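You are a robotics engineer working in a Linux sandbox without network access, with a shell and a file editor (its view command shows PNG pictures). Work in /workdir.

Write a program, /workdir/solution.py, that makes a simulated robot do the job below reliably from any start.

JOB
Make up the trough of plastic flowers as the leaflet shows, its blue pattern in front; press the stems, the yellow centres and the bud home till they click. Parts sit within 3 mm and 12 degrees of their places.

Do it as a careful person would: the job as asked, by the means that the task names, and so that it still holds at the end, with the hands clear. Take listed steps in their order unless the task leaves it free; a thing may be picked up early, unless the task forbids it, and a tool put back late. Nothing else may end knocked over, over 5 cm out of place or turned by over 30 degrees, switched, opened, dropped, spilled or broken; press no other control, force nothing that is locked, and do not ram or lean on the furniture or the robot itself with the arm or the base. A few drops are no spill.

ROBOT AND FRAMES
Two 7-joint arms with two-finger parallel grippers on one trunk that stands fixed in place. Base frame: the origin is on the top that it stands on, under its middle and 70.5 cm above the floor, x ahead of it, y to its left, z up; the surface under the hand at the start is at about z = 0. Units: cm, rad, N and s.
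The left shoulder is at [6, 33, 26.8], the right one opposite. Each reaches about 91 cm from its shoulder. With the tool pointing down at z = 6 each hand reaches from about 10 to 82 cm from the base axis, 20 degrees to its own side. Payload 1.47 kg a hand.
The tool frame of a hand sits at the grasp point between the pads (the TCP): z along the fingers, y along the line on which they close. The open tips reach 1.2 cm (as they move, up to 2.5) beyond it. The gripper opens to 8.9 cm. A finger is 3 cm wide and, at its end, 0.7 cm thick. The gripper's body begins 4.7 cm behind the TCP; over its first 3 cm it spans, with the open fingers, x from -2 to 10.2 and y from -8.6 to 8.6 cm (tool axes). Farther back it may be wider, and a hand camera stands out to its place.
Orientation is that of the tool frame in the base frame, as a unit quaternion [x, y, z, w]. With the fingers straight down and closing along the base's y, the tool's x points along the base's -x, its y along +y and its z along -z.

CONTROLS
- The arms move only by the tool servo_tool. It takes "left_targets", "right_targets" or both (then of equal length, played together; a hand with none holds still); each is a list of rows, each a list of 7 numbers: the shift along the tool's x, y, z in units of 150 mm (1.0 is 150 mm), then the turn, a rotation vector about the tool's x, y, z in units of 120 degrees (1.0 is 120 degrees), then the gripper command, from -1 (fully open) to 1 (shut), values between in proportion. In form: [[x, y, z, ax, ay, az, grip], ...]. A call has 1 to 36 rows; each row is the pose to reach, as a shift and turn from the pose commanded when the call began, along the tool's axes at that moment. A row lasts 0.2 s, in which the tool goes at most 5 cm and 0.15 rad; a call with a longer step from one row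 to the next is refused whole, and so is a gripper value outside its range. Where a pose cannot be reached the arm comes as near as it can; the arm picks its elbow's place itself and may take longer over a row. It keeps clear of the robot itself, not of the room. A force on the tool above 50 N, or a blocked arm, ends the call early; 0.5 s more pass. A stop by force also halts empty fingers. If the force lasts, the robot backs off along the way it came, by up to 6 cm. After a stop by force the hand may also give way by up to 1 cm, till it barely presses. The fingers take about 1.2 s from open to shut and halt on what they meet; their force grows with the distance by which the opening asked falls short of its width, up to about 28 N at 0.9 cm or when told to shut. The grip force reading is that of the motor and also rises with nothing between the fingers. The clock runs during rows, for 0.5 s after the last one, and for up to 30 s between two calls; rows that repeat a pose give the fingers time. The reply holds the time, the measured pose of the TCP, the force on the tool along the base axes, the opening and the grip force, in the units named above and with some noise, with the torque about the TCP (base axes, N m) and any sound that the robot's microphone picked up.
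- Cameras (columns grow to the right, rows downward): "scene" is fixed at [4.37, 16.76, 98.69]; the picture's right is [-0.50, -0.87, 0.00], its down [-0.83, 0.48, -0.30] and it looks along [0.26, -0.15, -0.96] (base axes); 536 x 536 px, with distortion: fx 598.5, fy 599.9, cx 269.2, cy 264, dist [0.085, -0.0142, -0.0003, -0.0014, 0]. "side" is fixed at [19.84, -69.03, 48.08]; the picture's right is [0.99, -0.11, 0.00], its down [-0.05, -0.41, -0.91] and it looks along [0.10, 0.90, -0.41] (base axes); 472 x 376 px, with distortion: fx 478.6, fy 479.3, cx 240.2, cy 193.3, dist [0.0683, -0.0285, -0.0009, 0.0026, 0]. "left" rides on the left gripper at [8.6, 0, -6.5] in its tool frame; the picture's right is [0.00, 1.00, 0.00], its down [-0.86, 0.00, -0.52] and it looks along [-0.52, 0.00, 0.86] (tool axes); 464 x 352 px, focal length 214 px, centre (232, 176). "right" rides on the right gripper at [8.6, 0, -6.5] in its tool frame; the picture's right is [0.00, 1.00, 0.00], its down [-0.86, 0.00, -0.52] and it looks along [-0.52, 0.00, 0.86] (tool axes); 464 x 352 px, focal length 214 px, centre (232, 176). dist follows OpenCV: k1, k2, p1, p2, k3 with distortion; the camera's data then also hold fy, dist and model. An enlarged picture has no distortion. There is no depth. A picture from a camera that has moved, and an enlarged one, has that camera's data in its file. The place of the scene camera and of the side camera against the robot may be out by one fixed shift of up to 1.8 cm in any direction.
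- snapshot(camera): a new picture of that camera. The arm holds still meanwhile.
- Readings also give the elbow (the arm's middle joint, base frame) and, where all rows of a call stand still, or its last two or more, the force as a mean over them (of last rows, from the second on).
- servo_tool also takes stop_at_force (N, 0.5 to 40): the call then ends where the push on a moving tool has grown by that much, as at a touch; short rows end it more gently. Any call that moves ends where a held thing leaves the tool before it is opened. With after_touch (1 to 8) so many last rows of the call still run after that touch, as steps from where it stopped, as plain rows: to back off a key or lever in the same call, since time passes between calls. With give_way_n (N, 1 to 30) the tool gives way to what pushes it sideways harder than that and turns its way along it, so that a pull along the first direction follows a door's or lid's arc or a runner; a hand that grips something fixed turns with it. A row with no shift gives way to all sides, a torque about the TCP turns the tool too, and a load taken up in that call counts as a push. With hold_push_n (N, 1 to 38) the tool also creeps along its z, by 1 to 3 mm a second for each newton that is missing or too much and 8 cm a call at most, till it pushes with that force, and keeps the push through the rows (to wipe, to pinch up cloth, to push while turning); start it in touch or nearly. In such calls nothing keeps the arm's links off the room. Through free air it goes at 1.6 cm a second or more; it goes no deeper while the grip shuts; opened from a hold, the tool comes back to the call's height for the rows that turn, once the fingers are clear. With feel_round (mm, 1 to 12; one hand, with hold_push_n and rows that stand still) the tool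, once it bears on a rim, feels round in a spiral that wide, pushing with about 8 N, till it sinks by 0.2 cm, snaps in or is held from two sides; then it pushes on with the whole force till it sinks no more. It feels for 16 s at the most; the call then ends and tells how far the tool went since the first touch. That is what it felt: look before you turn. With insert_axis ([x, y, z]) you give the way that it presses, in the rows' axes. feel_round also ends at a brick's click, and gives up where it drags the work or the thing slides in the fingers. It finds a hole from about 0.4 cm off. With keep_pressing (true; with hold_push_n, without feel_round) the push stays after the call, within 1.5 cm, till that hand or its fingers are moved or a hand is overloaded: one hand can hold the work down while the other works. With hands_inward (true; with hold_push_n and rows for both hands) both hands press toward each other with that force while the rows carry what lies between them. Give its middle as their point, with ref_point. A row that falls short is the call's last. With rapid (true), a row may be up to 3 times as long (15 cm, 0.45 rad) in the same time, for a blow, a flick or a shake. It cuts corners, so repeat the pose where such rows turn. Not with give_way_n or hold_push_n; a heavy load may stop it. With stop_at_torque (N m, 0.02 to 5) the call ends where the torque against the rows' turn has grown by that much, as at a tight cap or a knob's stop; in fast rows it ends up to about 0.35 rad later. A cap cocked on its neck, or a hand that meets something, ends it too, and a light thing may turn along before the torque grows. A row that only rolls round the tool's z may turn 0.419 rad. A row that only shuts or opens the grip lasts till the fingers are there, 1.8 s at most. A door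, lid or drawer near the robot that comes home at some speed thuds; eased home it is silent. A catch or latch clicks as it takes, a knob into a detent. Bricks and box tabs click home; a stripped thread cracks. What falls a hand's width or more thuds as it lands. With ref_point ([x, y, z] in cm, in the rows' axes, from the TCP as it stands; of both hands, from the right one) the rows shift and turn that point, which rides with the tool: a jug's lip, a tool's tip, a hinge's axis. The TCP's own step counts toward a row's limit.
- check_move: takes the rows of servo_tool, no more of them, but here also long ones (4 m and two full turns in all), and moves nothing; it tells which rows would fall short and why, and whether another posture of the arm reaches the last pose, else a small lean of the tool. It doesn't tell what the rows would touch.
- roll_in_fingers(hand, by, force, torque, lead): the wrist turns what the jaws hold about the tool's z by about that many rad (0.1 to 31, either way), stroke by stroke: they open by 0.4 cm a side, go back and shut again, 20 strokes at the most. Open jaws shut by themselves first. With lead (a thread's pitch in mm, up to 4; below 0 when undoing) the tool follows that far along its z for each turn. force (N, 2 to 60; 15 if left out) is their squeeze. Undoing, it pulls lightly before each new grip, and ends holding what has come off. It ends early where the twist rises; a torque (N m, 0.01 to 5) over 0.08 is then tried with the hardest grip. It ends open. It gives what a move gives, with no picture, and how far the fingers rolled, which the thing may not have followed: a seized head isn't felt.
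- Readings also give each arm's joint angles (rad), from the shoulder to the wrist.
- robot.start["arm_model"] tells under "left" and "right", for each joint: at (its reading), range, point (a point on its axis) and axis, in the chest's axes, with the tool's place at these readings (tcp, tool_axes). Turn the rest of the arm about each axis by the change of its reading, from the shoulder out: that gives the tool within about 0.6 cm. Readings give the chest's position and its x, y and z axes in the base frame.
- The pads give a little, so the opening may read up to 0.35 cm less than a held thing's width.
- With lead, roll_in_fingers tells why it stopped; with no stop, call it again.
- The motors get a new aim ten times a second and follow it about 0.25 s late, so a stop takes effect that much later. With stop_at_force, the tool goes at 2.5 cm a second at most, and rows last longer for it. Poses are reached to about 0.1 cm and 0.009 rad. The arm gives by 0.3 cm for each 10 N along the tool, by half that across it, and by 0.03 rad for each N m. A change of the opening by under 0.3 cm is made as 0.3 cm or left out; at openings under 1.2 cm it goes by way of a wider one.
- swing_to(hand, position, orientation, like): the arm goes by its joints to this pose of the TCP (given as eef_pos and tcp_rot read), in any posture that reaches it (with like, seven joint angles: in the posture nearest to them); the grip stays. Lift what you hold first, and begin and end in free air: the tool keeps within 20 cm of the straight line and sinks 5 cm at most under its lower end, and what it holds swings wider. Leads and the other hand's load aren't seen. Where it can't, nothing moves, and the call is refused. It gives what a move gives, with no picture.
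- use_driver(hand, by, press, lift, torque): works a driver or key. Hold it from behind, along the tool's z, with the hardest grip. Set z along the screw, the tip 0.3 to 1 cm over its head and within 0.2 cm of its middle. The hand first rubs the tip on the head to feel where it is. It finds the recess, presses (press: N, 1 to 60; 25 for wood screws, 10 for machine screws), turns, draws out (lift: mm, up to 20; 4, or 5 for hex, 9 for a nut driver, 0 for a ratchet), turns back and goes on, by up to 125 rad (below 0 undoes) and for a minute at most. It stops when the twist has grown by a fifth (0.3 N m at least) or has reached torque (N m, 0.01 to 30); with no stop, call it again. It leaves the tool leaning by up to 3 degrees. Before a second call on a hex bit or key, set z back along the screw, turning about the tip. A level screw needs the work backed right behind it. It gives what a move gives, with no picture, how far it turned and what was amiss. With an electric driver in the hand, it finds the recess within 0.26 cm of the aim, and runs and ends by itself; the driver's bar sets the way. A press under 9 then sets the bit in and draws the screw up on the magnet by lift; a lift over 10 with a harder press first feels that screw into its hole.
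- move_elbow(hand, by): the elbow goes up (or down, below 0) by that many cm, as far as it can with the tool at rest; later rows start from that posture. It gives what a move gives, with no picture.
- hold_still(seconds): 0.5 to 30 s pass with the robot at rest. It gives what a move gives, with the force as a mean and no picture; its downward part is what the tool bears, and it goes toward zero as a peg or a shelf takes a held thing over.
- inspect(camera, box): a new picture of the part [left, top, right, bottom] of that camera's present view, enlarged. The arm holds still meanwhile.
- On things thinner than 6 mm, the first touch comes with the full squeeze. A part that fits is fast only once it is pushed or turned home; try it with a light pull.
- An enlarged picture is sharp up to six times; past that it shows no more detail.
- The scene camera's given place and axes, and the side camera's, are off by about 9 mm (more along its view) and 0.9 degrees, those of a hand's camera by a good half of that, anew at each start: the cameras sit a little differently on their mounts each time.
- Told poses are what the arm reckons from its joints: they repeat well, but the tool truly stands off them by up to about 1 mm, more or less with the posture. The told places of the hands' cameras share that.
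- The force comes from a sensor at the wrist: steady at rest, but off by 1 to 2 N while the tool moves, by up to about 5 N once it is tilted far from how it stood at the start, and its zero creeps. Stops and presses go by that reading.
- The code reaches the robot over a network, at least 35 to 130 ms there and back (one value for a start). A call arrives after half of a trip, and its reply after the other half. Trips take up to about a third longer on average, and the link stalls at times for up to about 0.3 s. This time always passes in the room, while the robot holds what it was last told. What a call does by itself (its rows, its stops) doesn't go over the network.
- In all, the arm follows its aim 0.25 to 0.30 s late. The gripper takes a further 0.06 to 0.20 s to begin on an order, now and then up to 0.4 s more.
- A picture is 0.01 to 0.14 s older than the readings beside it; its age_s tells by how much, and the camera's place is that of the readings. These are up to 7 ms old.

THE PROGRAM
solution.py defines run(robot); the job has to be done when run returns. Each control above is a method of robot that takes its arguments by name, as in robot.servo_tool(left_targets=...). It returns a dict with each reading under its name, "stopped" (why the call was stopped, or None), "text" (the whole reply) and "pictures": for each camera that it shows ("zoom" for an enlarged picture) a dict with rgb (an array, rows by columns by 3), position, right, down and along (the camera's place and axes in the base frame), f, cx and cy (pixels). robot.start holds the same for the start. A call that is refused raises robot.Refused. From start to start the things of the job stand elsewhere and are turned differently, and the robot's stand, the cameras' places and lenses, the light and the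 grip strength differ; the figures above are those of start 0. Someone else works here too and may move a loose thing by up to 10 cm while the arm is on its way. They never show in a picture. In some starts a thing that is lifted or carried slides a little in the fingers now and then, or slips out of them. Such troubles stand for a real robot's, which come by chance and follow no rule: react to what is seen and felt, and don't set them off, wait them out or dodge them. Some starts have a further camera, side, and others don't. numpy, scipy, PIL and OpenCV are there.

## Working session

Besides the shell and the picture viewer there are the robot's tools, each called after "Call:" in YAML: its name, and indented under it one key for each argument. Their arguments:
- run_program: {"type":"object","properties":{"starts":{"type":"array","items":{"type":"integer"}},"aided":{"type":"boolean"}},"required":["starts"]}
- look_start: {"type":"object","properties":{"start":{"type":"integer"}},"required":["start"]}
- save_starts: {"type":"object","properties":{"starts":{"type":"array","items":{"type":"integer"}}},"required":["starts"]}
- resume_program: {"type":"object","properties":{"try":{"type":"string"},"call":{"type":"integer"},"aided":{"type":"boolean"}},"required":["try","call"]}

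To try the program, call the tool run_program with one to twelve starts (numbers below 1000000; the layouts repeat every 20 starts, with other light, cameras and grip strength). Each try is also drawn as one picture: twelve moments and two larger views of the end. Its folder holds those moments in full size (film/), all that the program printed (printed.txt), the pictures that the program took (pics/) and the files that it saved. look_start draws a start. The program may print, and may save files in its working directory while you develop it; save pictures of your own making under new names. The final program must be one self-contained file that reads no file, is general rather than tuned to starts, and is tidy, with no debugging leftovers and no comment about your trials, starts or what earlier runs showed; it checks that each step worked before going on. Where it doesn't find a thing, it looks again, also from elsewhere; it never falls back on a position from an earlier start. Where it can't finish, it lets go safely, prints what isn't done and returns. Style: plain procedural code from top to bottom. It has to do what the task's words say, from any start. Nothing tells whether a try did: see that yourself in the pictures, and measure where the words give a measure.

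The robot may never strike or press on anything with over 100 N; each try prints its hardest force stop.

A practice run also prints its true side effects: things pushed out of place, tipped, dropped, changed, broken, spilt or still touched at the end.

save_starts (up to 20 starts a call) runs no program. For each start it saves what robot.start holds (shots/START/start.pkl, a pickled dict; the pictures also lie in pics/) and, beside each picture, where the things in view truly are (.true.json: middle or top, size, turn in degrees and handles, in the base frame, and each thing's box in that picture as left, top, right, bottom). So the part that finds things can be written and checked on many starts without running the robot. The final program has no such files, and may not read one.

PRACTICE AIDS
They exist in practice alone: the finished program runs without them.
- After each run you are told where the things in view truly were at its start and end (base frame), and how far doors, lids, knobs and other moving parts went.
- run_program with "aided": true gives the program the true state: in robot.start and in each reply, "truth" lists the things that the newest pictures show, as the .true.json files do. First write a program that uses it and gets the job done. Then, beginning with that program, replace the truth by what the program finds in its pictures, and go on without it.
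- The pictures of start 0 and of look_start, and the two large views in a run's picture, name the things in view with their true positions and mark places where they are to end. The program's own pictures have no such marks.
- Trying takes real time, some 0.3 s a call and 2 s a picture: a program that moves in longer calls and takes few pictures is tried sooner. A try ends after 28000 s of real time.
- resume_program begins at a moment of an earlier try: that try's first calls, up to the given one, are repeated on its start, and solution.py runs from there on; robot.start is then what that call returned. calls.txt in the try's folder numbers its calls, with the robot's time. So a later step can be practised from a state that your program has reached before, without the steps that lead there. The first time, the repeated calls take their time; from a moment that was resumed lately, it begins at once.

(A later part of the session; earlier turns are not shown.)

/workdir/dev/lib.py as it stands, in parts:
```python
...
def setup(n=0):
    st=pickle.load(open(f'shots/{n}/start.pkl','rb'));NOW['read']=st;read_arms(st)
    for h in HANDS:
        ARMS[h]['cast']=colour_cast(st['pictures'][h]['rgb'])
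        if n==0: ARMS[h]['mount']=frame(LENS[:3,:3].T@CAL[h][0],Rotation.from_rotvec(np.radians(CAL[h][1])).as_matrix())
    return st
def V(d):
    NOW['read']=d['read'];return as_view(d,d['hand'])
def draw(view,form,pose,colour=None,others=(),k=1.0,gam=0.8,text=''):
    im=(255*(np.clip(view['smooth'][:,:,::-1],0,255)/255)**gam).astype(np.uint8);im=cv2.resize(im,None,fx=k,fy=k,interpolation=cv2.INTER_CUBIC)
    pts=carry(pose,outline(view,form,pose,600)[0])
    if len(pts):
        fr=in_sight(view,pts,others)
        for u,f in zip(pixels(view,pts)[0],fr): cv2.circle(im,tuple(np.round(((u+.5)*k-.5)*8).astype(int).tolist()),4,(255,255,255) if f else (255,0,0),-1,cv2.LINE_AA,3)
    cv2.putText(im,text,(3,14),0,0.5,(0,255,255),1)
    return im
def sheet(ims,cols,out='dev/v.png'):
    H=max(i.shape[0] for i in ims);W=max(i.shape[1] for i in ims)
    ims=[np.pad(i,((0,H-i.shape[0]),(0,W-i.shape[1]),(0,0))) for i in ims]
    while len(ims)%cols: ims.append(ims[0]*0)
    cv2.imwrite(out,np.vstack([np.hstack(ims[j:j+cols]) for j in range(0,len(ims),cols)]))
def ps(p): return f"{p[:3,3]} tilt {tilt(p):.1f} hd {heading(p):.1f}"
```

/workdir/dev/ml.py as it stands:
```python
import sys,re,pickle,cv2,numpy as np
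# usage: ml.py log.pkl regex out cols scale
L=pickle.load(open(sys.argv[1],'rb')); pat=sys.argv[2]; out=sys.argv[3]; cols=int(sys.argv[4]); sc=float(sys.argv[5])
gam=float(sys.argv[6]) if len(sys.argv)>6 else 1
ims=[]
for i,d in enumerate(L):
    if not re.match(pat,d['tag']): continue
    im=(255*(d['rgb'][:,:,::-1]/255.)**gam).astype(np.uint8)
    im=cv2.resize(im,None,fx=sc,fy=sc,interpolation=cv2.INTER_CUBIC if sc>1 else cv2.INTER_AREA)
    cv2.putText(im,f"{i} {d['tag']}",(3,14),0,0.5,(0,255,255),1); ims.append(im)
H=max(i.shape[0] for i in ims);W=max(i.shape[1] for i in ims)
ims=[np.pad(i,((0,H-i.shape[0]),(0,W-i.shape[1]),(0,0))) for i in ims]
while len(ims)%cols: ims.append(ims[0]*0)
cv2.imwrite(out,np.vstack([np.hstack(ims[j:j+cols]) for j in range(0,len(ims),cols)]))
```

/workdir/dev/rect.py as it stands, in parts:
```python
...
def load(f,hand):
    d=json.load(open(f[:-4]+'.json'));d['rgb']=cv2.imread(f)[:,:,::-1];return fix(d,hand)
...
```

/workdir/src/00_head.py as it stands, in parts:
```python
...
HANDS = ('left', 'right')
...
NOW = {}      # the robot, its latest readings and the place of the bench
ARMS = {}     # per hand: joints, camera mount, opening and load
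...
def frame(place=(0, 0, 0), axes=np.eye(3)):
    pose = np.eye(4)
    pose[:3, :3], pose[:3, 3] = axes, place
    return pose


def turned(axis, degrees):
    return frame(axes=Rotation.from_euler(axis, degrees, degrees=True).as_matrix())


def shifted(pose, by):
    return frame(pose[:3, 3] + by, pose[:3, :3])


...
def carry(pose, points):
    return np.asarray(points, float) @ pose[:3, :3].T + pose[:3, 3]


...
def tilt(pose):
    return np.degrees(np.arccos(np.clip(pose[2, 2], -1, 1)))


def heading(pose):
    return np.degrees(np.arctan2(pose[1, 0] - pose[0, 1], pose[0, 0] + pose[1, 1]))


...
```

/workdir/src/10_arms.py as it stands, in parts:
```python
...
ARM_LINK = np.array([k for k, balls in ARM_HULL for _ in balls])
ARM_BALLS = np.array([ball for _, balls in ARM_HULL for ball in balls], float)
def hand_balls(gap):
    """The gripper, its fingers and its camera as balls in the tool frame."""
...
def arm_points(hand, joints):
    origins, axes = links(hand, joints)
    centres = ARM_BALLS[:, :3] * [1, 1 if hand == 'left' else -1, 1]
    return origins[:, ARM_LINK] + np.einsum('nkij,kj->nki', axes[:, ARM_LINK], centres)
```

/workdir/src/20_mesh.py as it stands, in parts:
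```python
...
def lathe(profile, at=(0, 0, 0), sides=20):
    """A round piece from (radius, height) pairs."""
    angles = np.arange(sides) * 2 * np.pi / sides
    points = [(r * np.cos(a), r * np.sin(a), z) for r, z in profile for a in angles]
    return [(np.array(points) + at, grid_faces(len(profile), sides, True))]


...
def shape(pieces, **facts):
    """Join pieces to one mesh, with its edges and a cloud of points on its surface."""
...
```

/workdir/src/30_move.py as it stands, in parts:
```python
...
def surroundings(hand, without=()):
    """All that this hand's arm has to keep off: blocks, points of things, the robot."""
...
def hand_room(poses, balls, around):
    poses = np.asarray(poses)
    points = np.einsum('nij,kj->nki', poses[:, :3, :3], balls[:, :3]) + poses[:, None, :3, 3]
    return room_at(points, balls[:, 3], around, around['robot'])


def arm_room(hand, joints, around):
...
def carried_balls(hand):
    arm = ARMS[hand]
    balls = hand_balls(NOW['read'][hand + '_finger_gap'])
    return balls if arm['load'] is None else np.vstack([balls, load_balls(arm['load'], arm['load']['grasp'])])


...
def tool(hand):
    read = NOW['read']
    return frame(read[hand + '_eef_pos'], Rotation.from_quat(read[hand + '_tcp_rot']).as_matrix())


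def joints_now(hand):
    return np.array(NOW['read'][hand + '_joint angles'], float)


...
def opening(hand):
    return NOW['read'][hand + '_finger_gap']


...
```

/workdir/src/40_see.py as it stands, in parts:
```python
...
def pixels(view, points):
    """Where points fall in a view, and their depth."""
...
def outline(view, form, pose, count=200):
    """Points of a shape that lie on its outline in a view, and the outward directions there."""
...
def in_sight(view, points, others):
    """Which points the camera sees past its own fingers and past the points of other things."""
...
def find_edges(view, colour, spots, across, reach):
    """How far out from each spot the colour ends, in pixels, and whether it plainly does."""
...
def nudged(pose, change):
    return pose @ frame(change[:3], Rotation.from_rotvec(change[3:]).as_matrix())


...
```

View /workdir/dev/v.png

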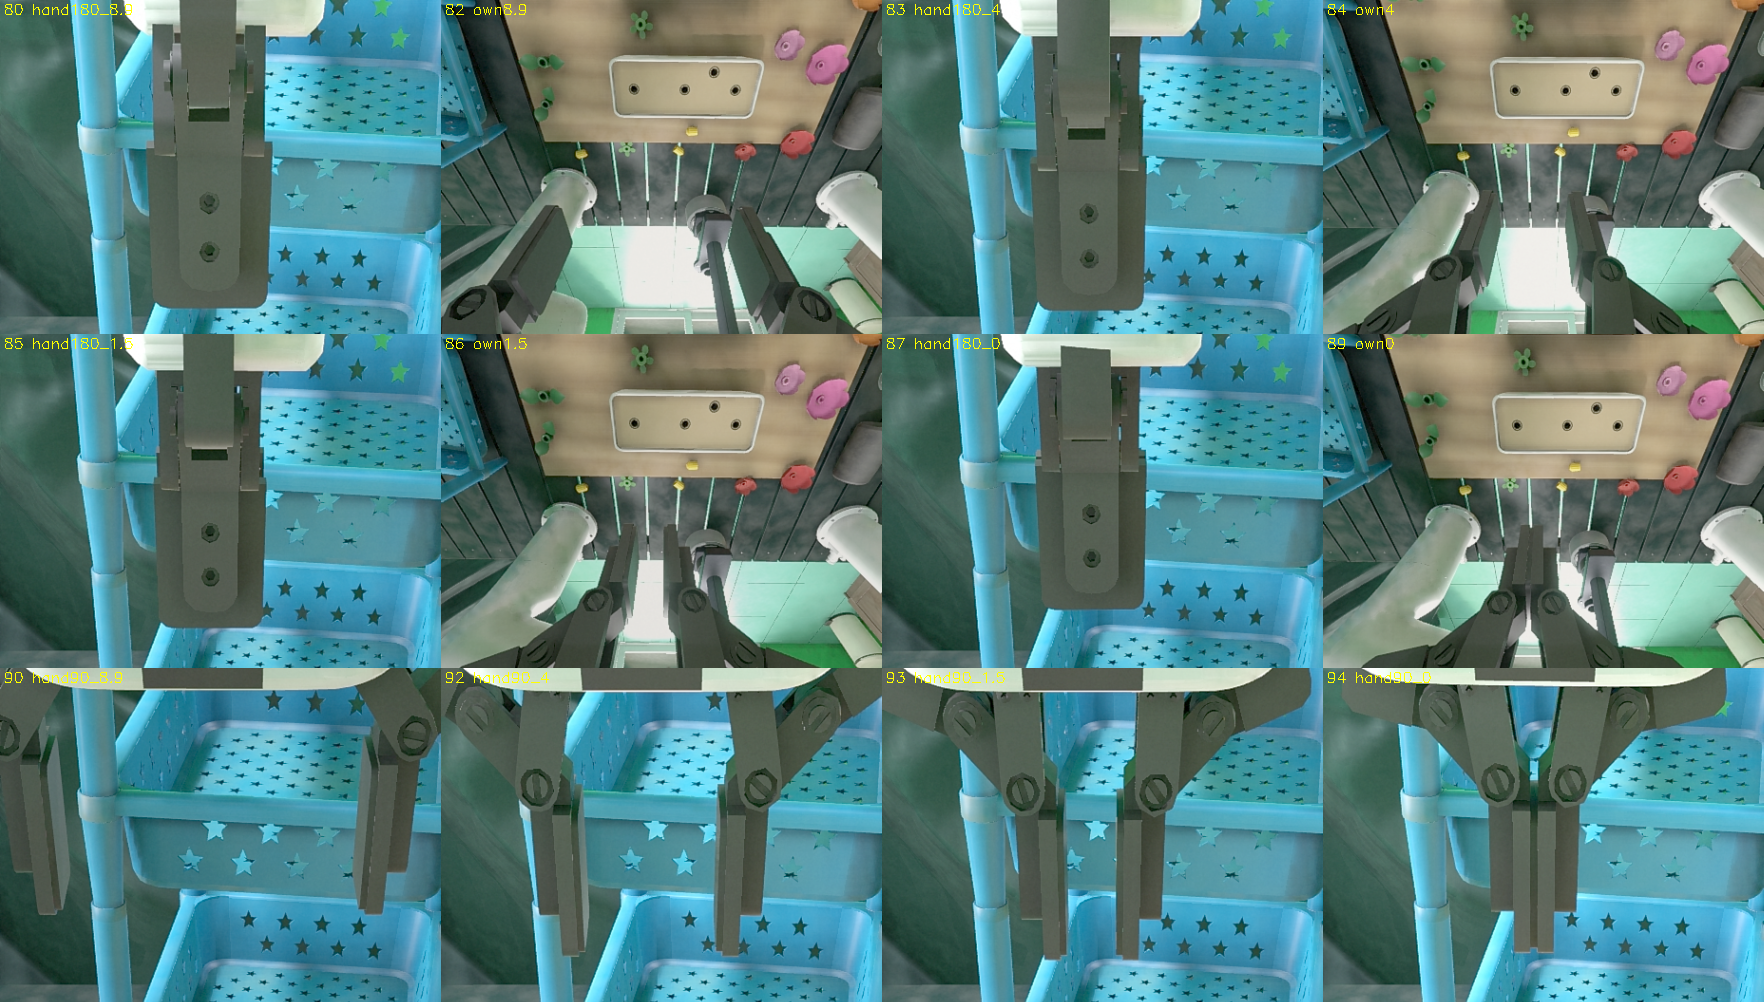

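```bash
cd /workdir; python dev/ml.py runs/014_start0/log.pkl 'centre' dev/v.png 4 0.95 0.8;  python dev/ml.py runs/013_start0/log.pkl '.' dev/v2.png 4 0.95 0.8; cat runs/014_start0/printed.txt | head -70
```

```text
FAIL hand room -1.3
FAIL hand room -4.0
FAIL hand room -1.2
FAIL there is no free way for the left arm
FAIL hand room -2.3
FAIL there is no free way for the left arm
FAIL hand room -1.0
FAIL there is no free way for the left arm
   err [ 0.   -0.02 -0.  ] 0.34
   err [ 0.01 -0.02  0.01] 0.43
   err [-0.04  0.03  0.02] 0.21
   err [-0.04  0.03  0.01] 0.21
leaf down 48.9 [42.57 30.4   3.78] F [-0.2 -0.2  0. ] gap 4.0 0.1  
    3.4 3.39 0.0 [-0.1, -0.1, -0.1]
    3.05 3.07 0.0 [-0.1, -0.2, -0.1]
    2.7 2.67 0.1 [-0.2, -0.2, -0.1]
    2.35 2.41 0.0 [-0.1, -0.2, -0.2]
    2.0 2.0 0.1 [-0.2, -0.2, -0.1]
    1.65 1.68 0.1 [-0.2, -0.3, -0.1]
    1.3 1.28 0.2 [-0.1, -0.2, -0.1]
    0.95 0.96 0.0 [-0.2, -0.2, -0.1]
    0.6 0.55 0.1 [-0.2, -0.2, -0.1]
leaf up 63.4 [42.47 30.43 10.79] F [ 0.  -0.5 -0.2] gap 0.55 0.0  
leaf back 101.8 [42.45 30.43  3.82] F [-0.2 -0.2 -0.2] gap 3.97 0.0  
FAIL there is no free way for the left arm
FAIL there is no free way for the left arm
FAIL swing_to was refused: it found no way there; nothing moved
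FAIL swing_to was refused: it found no way there; nothing moved
   err [-0.02 -0.09  0.  ] 0.26
   err [0.05 0.01 0.01] 0.26
   err [0.04 0.02 0.  ] 0.6
   err [0.   0.03 0.  ] 0.47
calyx down 156.9 [17.69 18.4   3.1 ] F [-1.   0.6  2.3] gap 4.99 0.1 stopped in row 11 (left hand): the force 
    4.4 4.41 0.8 [0.1, -1.5, 2.3]
    4.05 4.09 1.6 [0.4, -1.5, 4.7]
    3.7 3.71 1.0 [-0.3, -2.2, 3.6]
    3.35 3.31 1.0 [-1.1, -0.6, 7.1]
    3.0 2.87 6.3 [-0.6, -2.3, 7.6]
    2.65 2.87 15.9 [-0.2, -2.8, 7.3]
    2.3 2.87 15.1 [-0.4, -2.7, 7.2]
    1.95 2.87 27.5 [0.4, -1.0, 7.7]
calyx up 167.9 [17.68 18.42  9.54] F [-0.6 -0.1 -0.1] gap 2.87 27.4  
FAIL swing_to was refused: it found no way there; nothing moved
FAIL swing_to was refused: it found no way there; nothing moved
FAIL swing_to was refused: it found no way there; nothing moved
FAIL swing_to was refused: it found no way there; nothing moved
calyx back 183.3 [17.74 18.36  3.36] F [-0.4 -0.1  0.3] gap 4.99 0.0  
FAIL hand room -3.6
   err [-0.05  0.04 -0.03] 0.49
   err [ 0.04 -0.04 -0.02] 0.18
   err [ 0.04 -0.04 -0.02] 0.18
   err [-0.03  0.03  0.06] 0.18
centre down 224.3 [21.79  5.33  4.95] F [-1.   0.6  0.9] gap 4.47 0.1 stopped in row 8 (left hand): the force  
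    3.9 3.89 0.0 [-0.2, -0.2, 0.1]
    3.55 3.48 0.0 [-0.2, -0.2, 0.1]
    3.2 3.19 0.1 [-0.2, -0.2, 0.1]
    2.85 2.81 0.0 [-0.2, -0.1, 0.1]
    2.5 2.49 0.0 [-0.2, -0.2, -0.1]
    2.15 2.09 0.1 [-0.1, 0.0, 0.1]
    1.8 1.8 0.1 [-0.2, -0.1, -0.1]
    1.45 1.39 0.1 [-0.2, -0.2, 0.1]
    1.1 1.07 0.1 [-0.4, -0.1, -0.1]
    0.75 0.64 0.0 [-0.3, -0.1, 0.0]
centre up 240.1 [21.9   5.28 10.45] F [-0.3 -0.1 -0.1] gap 0.64 0.1  
centre back 265.9 [21.87  5.26  4.72] F [-2.1 -0.8  0.9] gap 4.44 0.0  
   err [ 0.04 -0.09 -0.03] 0.11
   err [-0.05 -0.03  0.09] 0.11
   err [-0.01  0.08 -0.02] 0.11
   err [ 0.06 -0.07 -0.01] 0.34
large down 310.1 [ 33.6  -14.83   3.51] F [ 0.1 -0.3  0.1] gap 7.48 0.1  
```

View /workdir/dev/v.png

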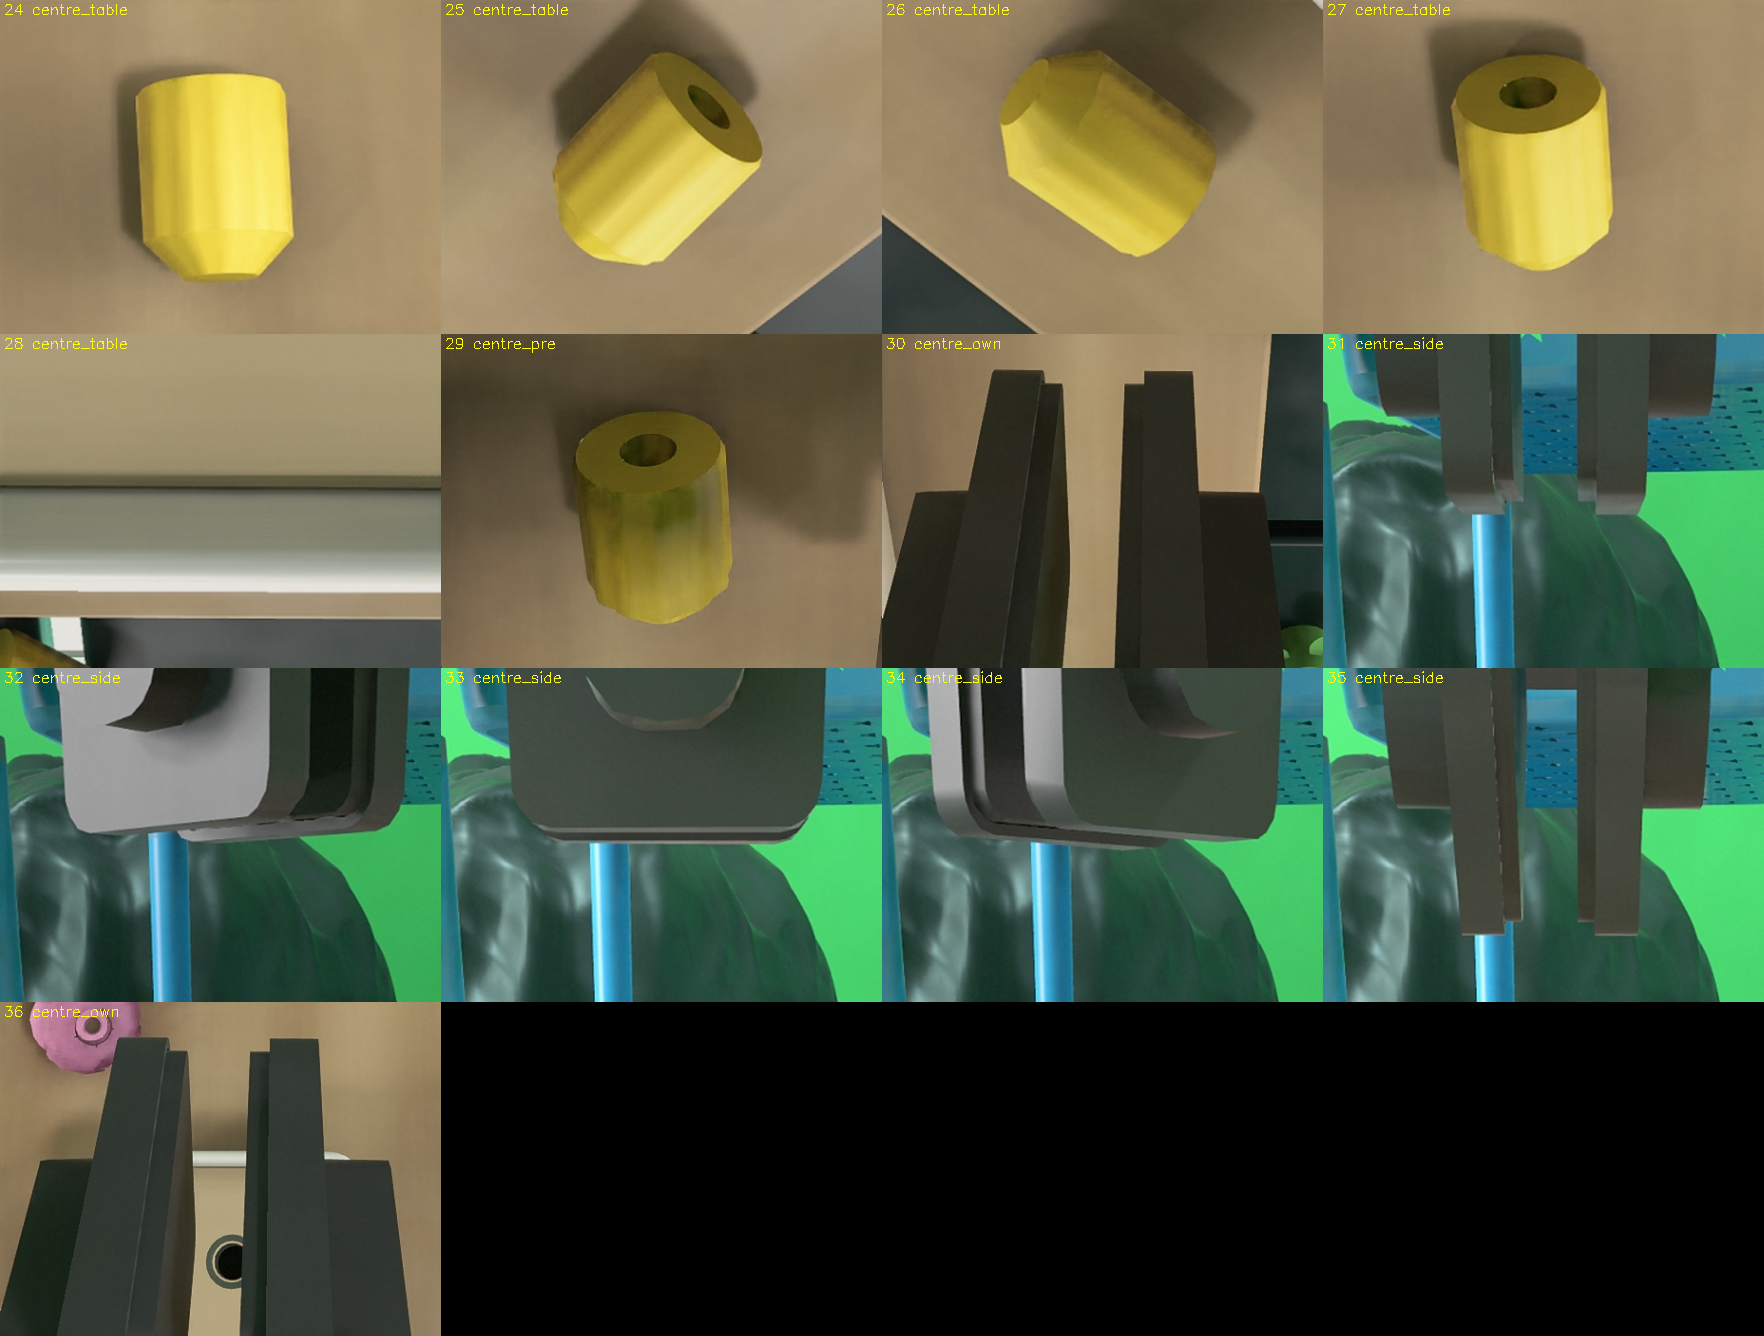

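View /workdir/dev/v2.png

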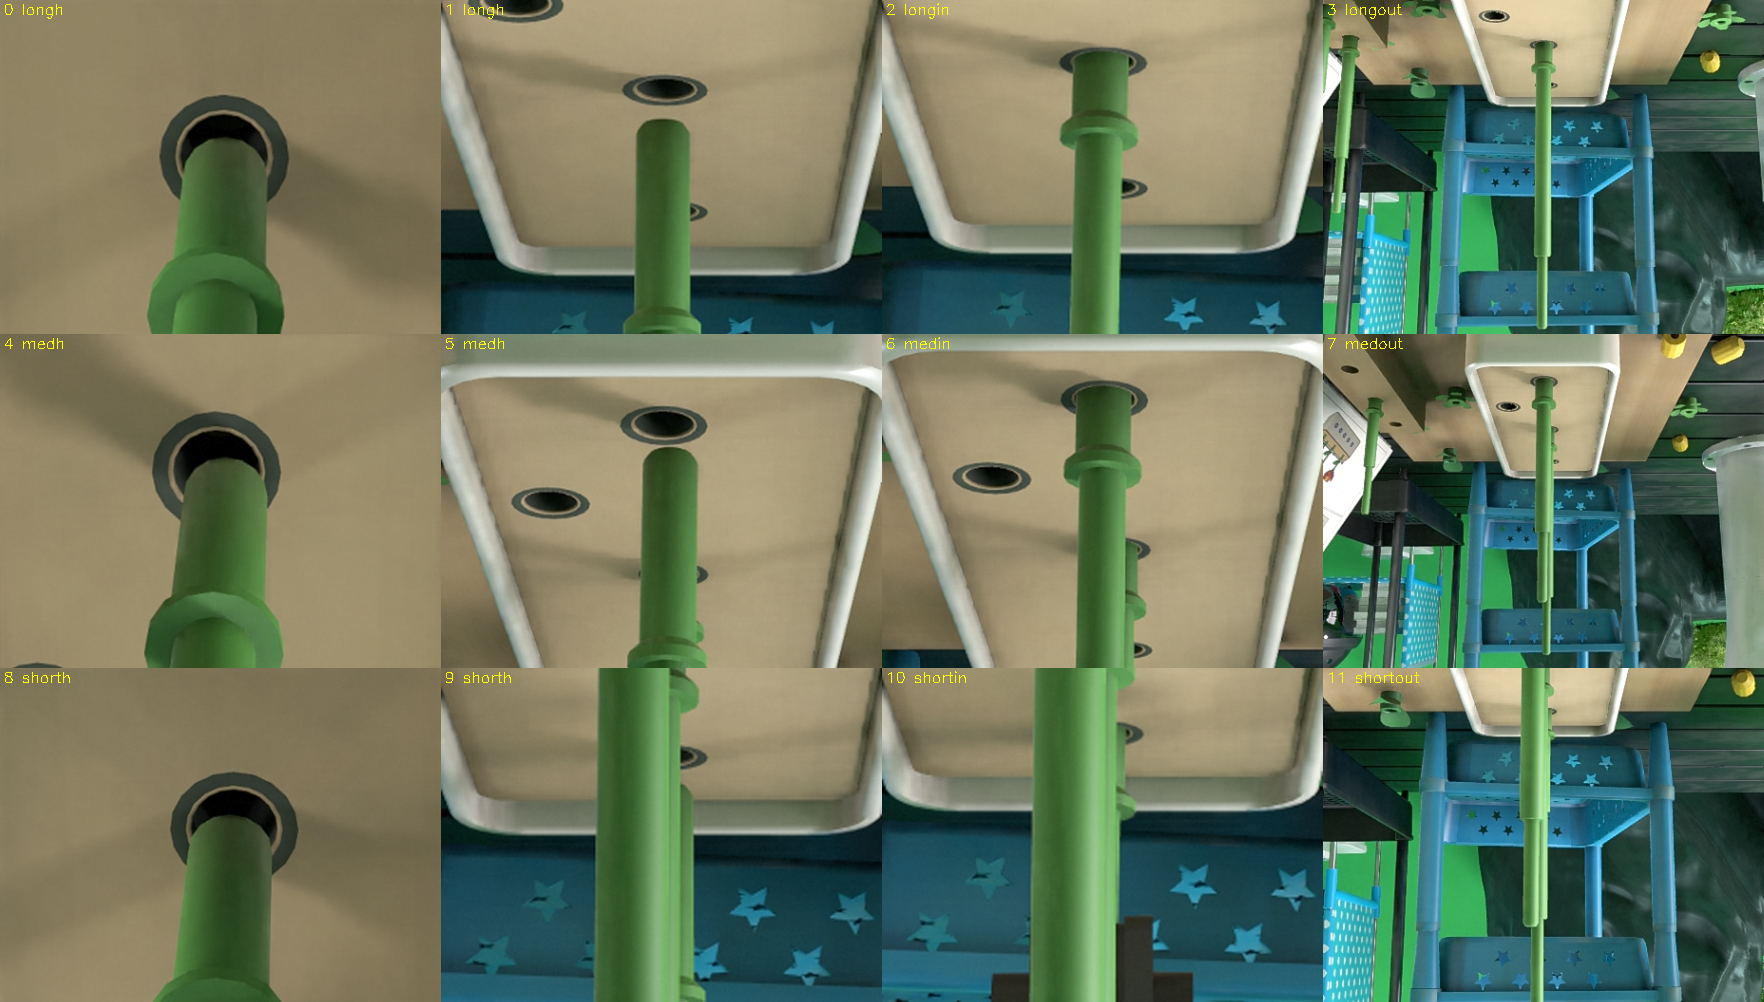

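```bash
cd /workdir; cat >> dev/lib.py <<'E'
def truth(n):
    d={}
    for f in glob.glob(f'shots/{n}/pics/*.true.json'):
        for t in json.load(open(f))['things']: d[(t['name'],tuple(t['centre']))]=t
    return list(d.values())
def true_bench(n):
    t=[t for t in truth(n) if t['name']=='long green stem'][0]['centre'];return np.array([t[0]-13.5,t[1]+2.5])
E
python - <<'E'
exec(open('/workdir/dev/lib.py').read())
SHAPES={}
for n in range(20):
    st=setup(n);NOW['bench']=true_bench(n);o=[]
    for h in HANDS:
        ar=surroundings(h);o+=[tool(h)[:3,3],round(tilt(tool(h))),round(heading(tool(h)@turned('x',180))),round(float(hand_room([tool(h)],carried_balls(h),ar)[0]),1),round(float(arm_room(h,joints_now(h)[None],ar)[0]),1),'|']
    p=st['pictures']['scene']
    print(n,NOW['bench'],*o,np.array(p['position']),round(p['f']),p['rgb'].shape[:2],ARMS['left']['shoulder'])
E
python dev/ml.py runs/014_start0/log.pkl 'trolley' dev/v.png 2 1.8 0.7
```

```text
0 [30.5  8. ] [36.95 13.03 35.59] 180 -180 6.2 8.0 | [ 37.35 -11.81  36.06] 180 180 6.2 8.0 | [ 4.37 16.76 98.69] 598 (536, 536) [ 6.01 32.99 26.8 ]
1 [30.5 18. ] [27.5  79.95 37.63] 180 -180 -1.3 7.2 | [46.23 -1.33 29.28] 180 -180 8.0 8.0 | [  7.28   3.48 104.14] 585 (536, 536) [ 6.   33.01 26.8 ]
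2 [30.5 18. ] [36.07 35.88 36.54] 180 180 2.9 6.7 | [39.03  3.01 35.16] 180 -180 8.0 8.0 | [ 9.14  6.66 97.16] 518 (536, 536) [ 5.99 33.01 26.81]
3 [30.5 13. ] [37.01 33.64 33.86] 180 180 0.1 1.1 | [46.26 -0.6  31.41] 180 180 8.0 8.0 | [10.32 -0.56 97.61] 571 (536, 536) [ 6.01 32.99 26.79]
4 [25.5 23. ] [35.05 40.33 34.64] 180 -180 3.4 5.1 | [39.12  1.77 37.94] 180 180 8.0 8.0 | [28.34 13.7  97.75] 522 (536, 536) [ 6.01 32.99 26.8 ]
5 [25.5  8. ] [40.53 22.34 32.7 ] 180 180 6.8 2.5 | [ 37.35 -11.76  37.56] 180 180 8.0 8.0 | [-0.08 17.18 93.93] 664 (536, 536) [ 5.99 32.99 26.78]
6 [30.5 18. ] [33.87 48.8  38.02] 180 180 -1.1 3.4 | [38.7   6.07 34.22] 180 180 8.0 8.0 | [ 9.73 -7.93 92.08] 486 (536, 536) [ 5.99 32.98 26.8 ]
7 [30.5 13. ] [38.58 25.56 28.16] 180 -180 8.0 3.6 | [38.22 -8.58 34.27] 180 180 8.0 8.0 | [ 2.06 -3.94 93.09] 669 (536, 536) [ 5.99 33.   26.8 ]
8 [30.5 13. ] [38.43 25.76 35.34] 180 -180 7.9 4.5 | [38.56 -6.81 31.6 ] 180 -180 8.0 8.0 | [ 7.45 12.68 96.88] 618 (536, 536) [ 6.01 32.99 26.8 ]
9 [30.5  8. ] [39.38 24.25 32.42] 180 -180 4.4 1.1 | [38.42 -7.58 28.87] 180 180 8.0 8.0 | [ 8.65 19.14 98.24] 672 (536, 536) [ 6.01 32.98 26.79]
10 [30.5 13. ] [33.35 20.55 35.57] 180 180 8.0 8.0 | [38.57 -6.84 29.97] 180 180 8.0 8.0 | [12.48 -1.01 93.48] 716 (536, 536) [ 6.02 32.99 26.78]
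11 [30.5  8. ] [34.82 30.44 38.01] 180 180 -0.5 3.9 | [38.88 -4.72 30.36] 180 180 8.0 8.0 | [-12.69   3.84 131.31] 716 (536, 536) [ 6.   33.02 26.81]
12 [30.5 13. ] [39.92 23.5  29.47] 180 -180 8.0 4.4 | [ 37.75 -10.36  31.18] 180 180 8.0 8.0 | [-2.7   6.49 94.16] 715 (536, 536) [ 6.01 33.02 26.81]
13 [30.5 13. ] [35.63 29.52 38.02] 180 180 4.4 4.6 | [45.66 -8.13 27.11] 180 -180 7.6 8.0 | [ 2.28 21.78 95.86] 635 (536, 536) [ 6.   33.   26.81]
14 [30.5 13. ] [37.15 27.69 30.24] 180 -180 6.0 4.3 | [38.39 -7.84 33.65] 180 180 8.0 8.0 | [ 8.83  3.59 97.92] 663 (536, 536) [ 5.99 32.99 26.79]
15 [25.5  8. ] [34.2  19.14 37.34] 180 180 8.0 3.6 | [ 37.74 -10.55  37.13] 180 180 8.0 8.0 | [-0.93 29.01 92.09] 616 (536, 536) [ 5.99 33.   26.79]
16 [30.5 13. ] [35.26 29.93 34.83] 180 180 3.8 5.6 | [38.75 -5.39 30.6 ] 180 -180 8.0 8.0 | [17.06 14.89 99.88] 587 (536, 536) [ 6.01 33.01 26.81]
17 [30.5 13. ] [34.73 18.09 32.96] 180 180 8.0 8.0 | [ 37.68 -10.52  37.82] 180 180 8.0 8.0 | [-12.18 -29.03  76.18] 653 (536, 536) [ 6.01 33.   26.79]
18 [30.5 23. ] [33.   41.98 36.64] 180 -180 1.8 4.9 | [38.88  4.7  33.74] 180 180 8.0 8.0 | [ 7.99  1.52 95.09] 713 (536, 536) [ 5.98 33.01 26.8 ]
19 [30.5  8. ] [43.65 15.32 27.37] 180 180 8.0 8.0 | [ 36.17 -14.81  32.91] 180 180 8.0 8.0 | [ 3.38  1.77 99.09] 716 (536, 536) [ 6.  33.  26.8]
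```

View /workdir/dev/v.png

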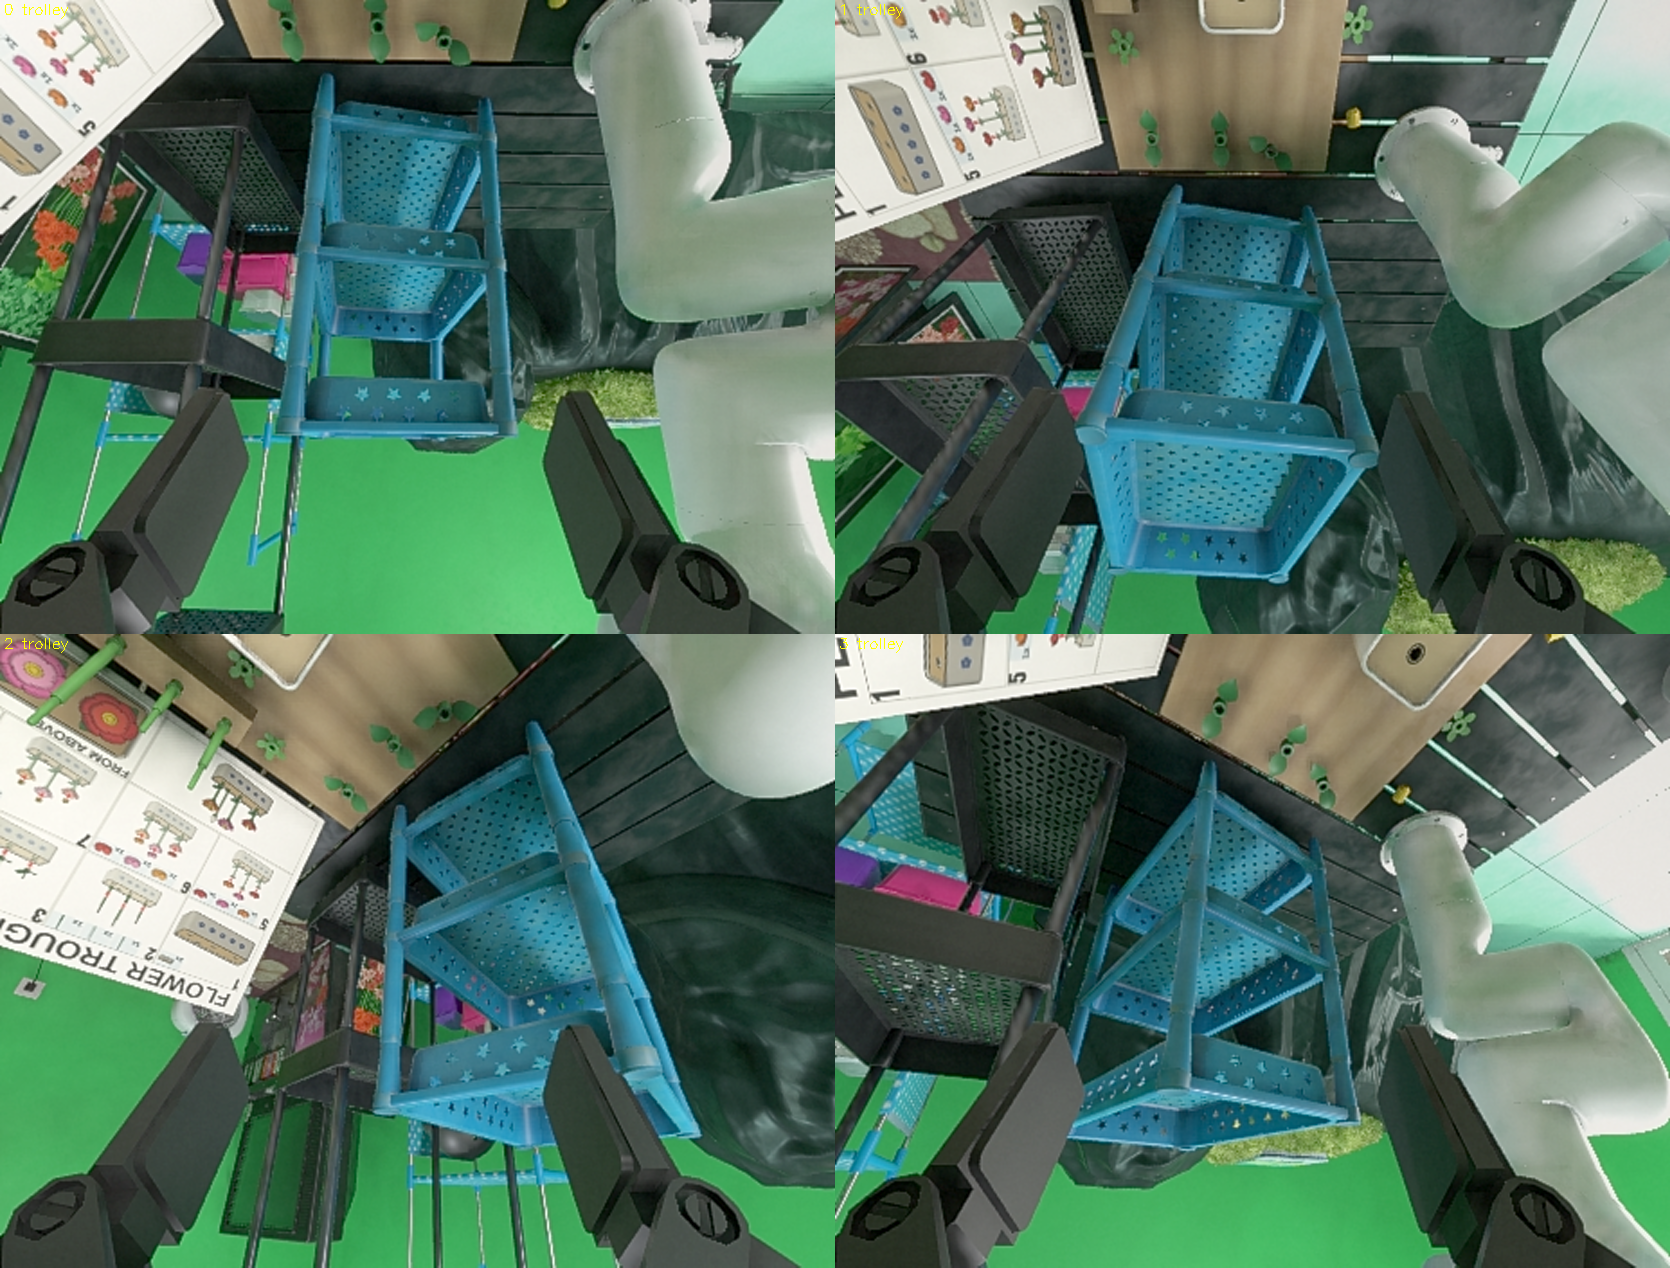

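```bash
cd /workdir; python - <<'E'
exec(open('/workdir/dev/lib.py').read())
setup();L=pickle.load(open('runs/014_start0/log.pkl','rb'));Vs=[V(L[i]) for i in range(4)]
def tri(name,obs):
    f=lambda p:np.concatenate([pixels(Vs[i],p[None])[0][0]-np.array(u)/1.8 for i,u in obs.items()])
    r=least_squares(f,[30,45,15]);print(name,r.x-[30.5,8,0],abs(r.fun).max().round(1))
tri('top xhigh near',{0:(293,432),1:(258,436),2:(385,474),3:(340,466)})
tri('top xlow near',{0:(507,432),1:(527,461),2:(640,428),3:(515,486)})
tri('top xlow far',{1:(443,579),2:(690,499)})
tri('foot xhigh',{0:(328,76),1:(343,187),2:(400,172),3:(374,128)})
tri('foot xlow',{0:(486,98),1:(473,207),2:(532,89),3:(480,206)})
tri('shelf xlow',{0:(243,125),1:(263,222),3:(285,118)})
tri('shelf xhigh',{0:(120,132),1:(150,225)})
tri('shelf2 xlow',{0:(205,368),1:(165,385),3:(210,341)})
tri('board corner',{0:(515,62),1:(490,172),2:(515,38),3:(520,186)})
tri('board corner2',{0:(250,58),1:(287,168),2:(362,182),3:(325,78)})
tri('leaflet corner',{0:(222,20),1:(267,142),2:(322,185),3:(325,40)})
v=Vs[1]
for u in ((283,573),(443,579)):
    E=eye(v);d=E[:3,:3]@np.r_[(np.array(u)/1.8-v['centre'])/v['f'],1];print(E[:3,3]+d*(40.3-E[2,3])/d[2]-[30.5,8,0])
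E
```

```text
top xhigh near [ 9.563 29.786 40.989] 3.3
top xlow near [-9.684 33.224 40.452] 2.8
top xlow far [-4.767 63.719 40.496] 0.1
foot xhigh [ 9.809 29.866 -0.509] 0.5
foot xlow [-9.844 32.805 -0.31 ] 0.4
shelf xlow [20.295 31.938  4.696] 3.9
shelf xhigh [36.266 33.201  5.296] 2.8
shelf2 xlow [19.968 32.288 34.014] 6.2
board corner [-11.537  26.205   1.668] 1.5
board corner2 [17.601 27.741 -1.405] 4.6
leaflet corner [18.855 22.832  0.8  ] 1.0
[15.271 62.27  40.3  ]
[-4.83  64.577 40.3  ]
```

```bash
cd /workdir; head -c 1500 runs/014_start0/calls.txt; echo; awk '$0 ~ /swing/' runs/014_start0/calls.txt | cut -c1-330 | sed -n 14,42p; python - <<'E'
exec(open('/workdir/dev/lib.py').read())
SHAPES={}
setup();L=pickle.load(open('runs/014_start0/log.pkl','rb'));NOW['bench']=np.array([30.5,8])
for i in range(14,30):
    NOW['read']=L[i]['read'];j=joints_now('left');ar=surroundings('left')
    pts=arm_points('left',j)[0];b=hand_balls(opening('left'));hp=carry(tool('left'),b[:,:3])
    col=ar['robot'][ar['others']:]
    print(i,L[i]['tag'],tool('left')[:3,3],j,'hand-col',(cdist(hp,col[:,:3])-col[:,3]-b[:,3:]).min().round(1),'wrist-col',(cdist(pts[ARM_LINK>=4],col[:,:3])-col[:,3]-ARM_BALLS[ARM_LINK>=4,3:]).min().round(1),'own',(cdist(pts[ARM_LINK>=4],pts[ARM_LINK<=1])-5.5-ARM_BALLS[ARM_LINK>=4,3:]).min().round(1),arm_room('left',j[None],ar))
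E
```

```text
1 2.8 s swing_to
2 4.0 s hold_still
3 4.1 s snapshot
4 5.6 s swing_to
5 6.7 s hold_still
6 6.8 s snapshot
7 8.4 s swing_to
8 9.5 s hold_still
9 9.6 s snapshot
10 11.7 s swing_to
11 12.8 s hold_still
12 12.9 s snapshot
13 15.7 s swing_to
14 16.6 s servo_tool
15 19.8 s swing_to
16 22.5 s swing_to
17 25.1 s swing_to
18 26.2 s hold_still
19 26.4 s inspect
20 29.2 s swing_to
21 30.4 s swing_to
22 31.6 s hold_still
23 31.7 s inspect
24 36.0 s swing_to
25 37.1 s hold_still
26 37.2 s inspect
27 38.7 s servo_tool
28 40.6 s swing_to
29 42.1 s servo_tool
30 43.4 s servo_tool
31 44.7 s servo_tool
32 46.0 s servo_tool
33 48.9 s servo_tool
34 49.0 s inspect
35 50.1 s servo_tool
36 51.6 s servo_tool
37 53.0 s servo_tool
38 54.5 s servo_tool
39 55.9 s servo_tool
40 57.4 s servo_tool
41 58.8 s servo_tool
42 60.3 s servo_tool
43 61.7 s servo_tool
44 63.4 s servo_tool
45 63.6 s inspect
46 67.3 s swing_to
47 68.9 s swing_to
48 70.6 s swing_to
49 71.7 s hold_still
50 71.8 s inspect
51 74.5 s swing_to
52 77.0 s swing_to
53 78.2 s hold_still
54 78.3 s inspect
55 80.1 s swing_to
56 81.2 s hold_still
57 81.4 s inspect
58 83.2 s swing_to
59 84.3 s hold_still
60 84.5 s inspect
61 89.4 s swing_to
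62 90.5 s hold_still
63 90.6 s inspect
64 90.8 s inspect
65 95.1 s swing_to
66 97.1 s swing_to
67 98.6 s servo_tool
68 100.3 s servo_tool
69 101.8 s servo_tool
70 103.5 s servo_tool
71 104.5 s swing_to
72 106.2 s servo_tool
73 108.7 s swing_to
74 110.8 s swing_to
75 113.0 s swing_to
76 114.2 s hold_still
77 114
47 68.9 s swing_to
48 70.6 s swing_to
51 74.5 s swing_to
52 77.0 s swing_to
55 80.1 s swing_to
58 83.2 s swing_to
61 89.4 s swing_to
65 95.1 s swing_to
66 97.1 s swing_to
71 104.5 s swing_to
73 108.7 s swing_to
74 110.8 s swing_to
75 113.0 s swing_to
78 115.9 s swing_to
81 119.4 s swing_to
84 124.1 s swing_to
85 126.2 s swing_to
88 130.1 s swing_to
89 134.8 s swing_to
90 137.1 s swing_to
94 142.6 s swing_to
95 145.5 s swing_to
96 148.6 s swing_to
113 171.8 s swing_to
117 179.0 s swing_to
122 186.0 s swing_to
124 190.5 s swing_to
125 193.5 s swing_to
128 197.4 s swing_to
14 leaf_own [30.02  1.51 31.25] [ 0.365 -0.681  0.208  2.627  1.114  0.972 -1.588] hand-col 27.2 wrist-col 15.6 own 8.7 [4.661]
15 calyx_table [18.29 17.79 11.57] [ 0.508 -0.766  0.408  2.946  0.307  1.121 -0.164] hand-col 9.7 wrist-col 13.0 own 5.1 [4.499]
16 calyx_table [17.73 16.63 11.46] [ 1.033 -0.616  0.047  2.904 -0.112  1.089 -0.436] hand-col 11.3 wrist-col 14.2 own 6.3 [4.845]
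17 calyx_table [20.39 18.38 11.22] [-0.084 -0.665  0.695  2.831  0.579  1.265  0.136] hand-col 10.8 wrist-col 13.5 own 4.8 [4.517]
18 calyx_table [17.72 20.17 11.47] [ 0.304 -0.463  0.017  2.864 -2.733 -0.7   -1.559] hand-col 4.7 wrist-col 6.2 own 3.7 [4.055]
19 calyx_table [17.72 11.24  8.93] [ 1.932 -0.021 -0.689  2.513 -0.209  1.237  2.946] hand-col 14.6 wrist-col 23.0 own 10.8 [0.988]
20 calyx_pre [17.69 18.4   3.1 ] [-0.843 -0.679  1.401  2.875 -2.037 -0.764  2.693] hand-col 8.1 wrist-col 9.2 own 0.1 [0.714]
21 calyx_own [17.68 18.42  9.54] [-0.665 -0.855  1.124  2.806 -2.236 -1.028  2.834] hand-col 8.6 wrist-col 9.7 own 0.7 [0.828]
22 calyx_side [30.04  1.58 31.32] [ 0.417 -0.176 -0.065  2.283 -2.108 -0.977  1.332] hand-col 27.2 wrist-col 27.5 own 12.8 [8.]
23 calyx_own [30.04  1.58 31.32] [ 0.417 -0.176 -0.065  2.283 -2.108 -0.977  1.332] hand-col 27.2 wrist-col 27.5 own 12.8 [8.]
24 centre_table [21.78 11.76 10.6 ] [-0.04  -0.194  0.241  2.869 -2.063 -0.651  0.824] hand-col 11.5 wrist-col 11.0 own 5.6 [2.623]
25 centre_table [22.35  4.72 12.62] [ 1.1   -0.197 -0.077  2.539  0.033  0.97   0.222] hand-col 22.9 wrist-col 23.6 own 10.5 [6.474]
26 centre_table [22.41  5.86 12.62] [ 0.867 -0.384  0.07   2.745  0.288  0.773  1.511] hand-col 18.0 wrist-col 17.2 own 8.4 [7.124]
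27 centre_table [21.82  3.54 12.52] [ 1.236 -0.12  -0.093  2.461 -0.136  1.038 -0.344] hand-col 23.3 wrist-col 25.5 own 11.3 [4.07]
28 centre_table [24.55  5.36 12.31] [ 0.744 -0.119  0.084  2.48   0.307  1.038  0.632] hand-col 22.0 wrist-col 22.8 own 11.1 [8.]
29 centre_pre [21.79  5.33  4.95] [ 0.969 -0.122  0.089  2.791  0.016  0.468 -0.527] hand-col 20.9 wrist-col 15.4 own 7.8 [4.277]
```

```bash
cd /workdir; cat > dev/pfit.py <<'E'
exec(open('/workdir/dev/lib.py').read())
def pfit(build,x0,colour,groups,sig=0.12,reaches=(.3,.3,.2,.15,.12,.1,.08,.06,.06),hide=None,show=True):
    """groups: list of (views, pose, doubt6, key) ; build(x,key)->pieces"""
    x0=np.array(x0,float);x=x0.copy();n=len(x);nv=sum(len(g[0]) for g in groups);d=np.zeros(6*len(groups)+3*nv)
    items=[(v,g) for g,G in enumerate(groups) for v in G[0]]
    def place(k,d):
        g=items[k][1];return shifted(nudged(groups[g][1],d[6*g:6*g+6]),d[6*len(groups)+3*k:][:3])
    for reach in reaches:
        obs=[]
        for k,(v,g) in enumerate(items):
            form=shape(build(x,groups[g][3]));P=place(k,d);pts,ac,ed,sh=outline(v,form,P,300)
            m=(hide or (lambda v,p:in_sight(v,p,())))(v,carry(P,pts));pts,ac,ed,sh=pts[m],ac[m],ed[m],sh[m]
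            u,z=pixels(v,carry(P,pts));s=z/v['f'];gap,ok=find_edges(v,colour,u,ac,int(max(3,reach/s.mean())))
            obs.append((ed[ok],sh[ok],ac[ok],(u+gap[:,None]*ac)[ok],s[ok]))
        def res(y,split=False):
            d=y[n:];out=[];P=[np.vstack([p for p,_ in build(y[:n],G[3])]) for G in groups]
            for k,((v,g),(ed,sh,ac,u,s)) in enumerate(zip(items,obs)):
                out.append(((pixels(v,carry(place(k,d),P[g][ed[:,0]]*(1-sh)+P[g][ed[:,1]]*sh))[0]-u)*ac).sum(1)*s)
            if split: return out
            r=np.concatenate(out)/max(0.015,reach/5);r=np.sign(r)*np.sqrt(np.log1p(r*r))
            pr=[d[6*g:6*g+6]/np.r_[G[2][:3],np.radians(G[2][3:])] for g,G in enumerate(groups)]
            return np.r_[r,(y[:n]-x0)/sig,np.ravel(pr),d[6*len(groups):]/DRIFT]
        y=least_squares(res,np.r_[x,d],max_nfev=6).x;x,d=y[:n],y[n:]
    print('med mm',[round(float(np.median(abs(r)))*10,2) for r in res(y,True)]);print('x',x.round(3).tolist())
    for g,G in enumerate(groups): print(G[3],ps(nudged(G[1],d[6*g:6*g+6])))
    if show: sheet([draw(v,shape(build(x,groups[g][3])),place(k,d)) for k,(v,g) in enumerate(items)][:12],4)
    return x,d
DRIFT=0.02
E
cat > /tmp/a.py <<'E'
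exec(open('/workdir/dev/pfit.py').read())
setup();L=pickle.load(open('runs/014_start0/log.pkl','rb'))
vs=[V(L[i]) for i in (24,25,26,27,29)]
build=lambda x,k:lathe([(0.01,0),(x[0],0),(x[0],x[1]),(x[2],x[3]),(0.01,x[3])])
x0=[.8,1.6,.4,2.0];form=shape(build(x0,0))
best=max((fit(form,'yellow',frame([21.8,5.3,1.6])@turned('z',a)@turned('y',90)@frame([0,0,-1]),vs) for a in range(0,360,30)),key=lambda r:r[1]);print(ps(best[0]),best[1],best[0][:3,2])
pfit(build,x0,'yellow',[(vs,best[0],(1,1,1,20,20,.1),0)])
E
python /tmp/a.py
```

```text
[21.93   4.392  1.644] tilt 87.4 hd 92.9 1.0 [-0.062  0.997  0.046]
med mm [0.03, 0.03, 0.04, 0.03, 0.03]
x [0.805, 1.569, 0.403, 1.989]
0 [21.932  4.407  1.635] tilt 87.1 hd 92.9
```

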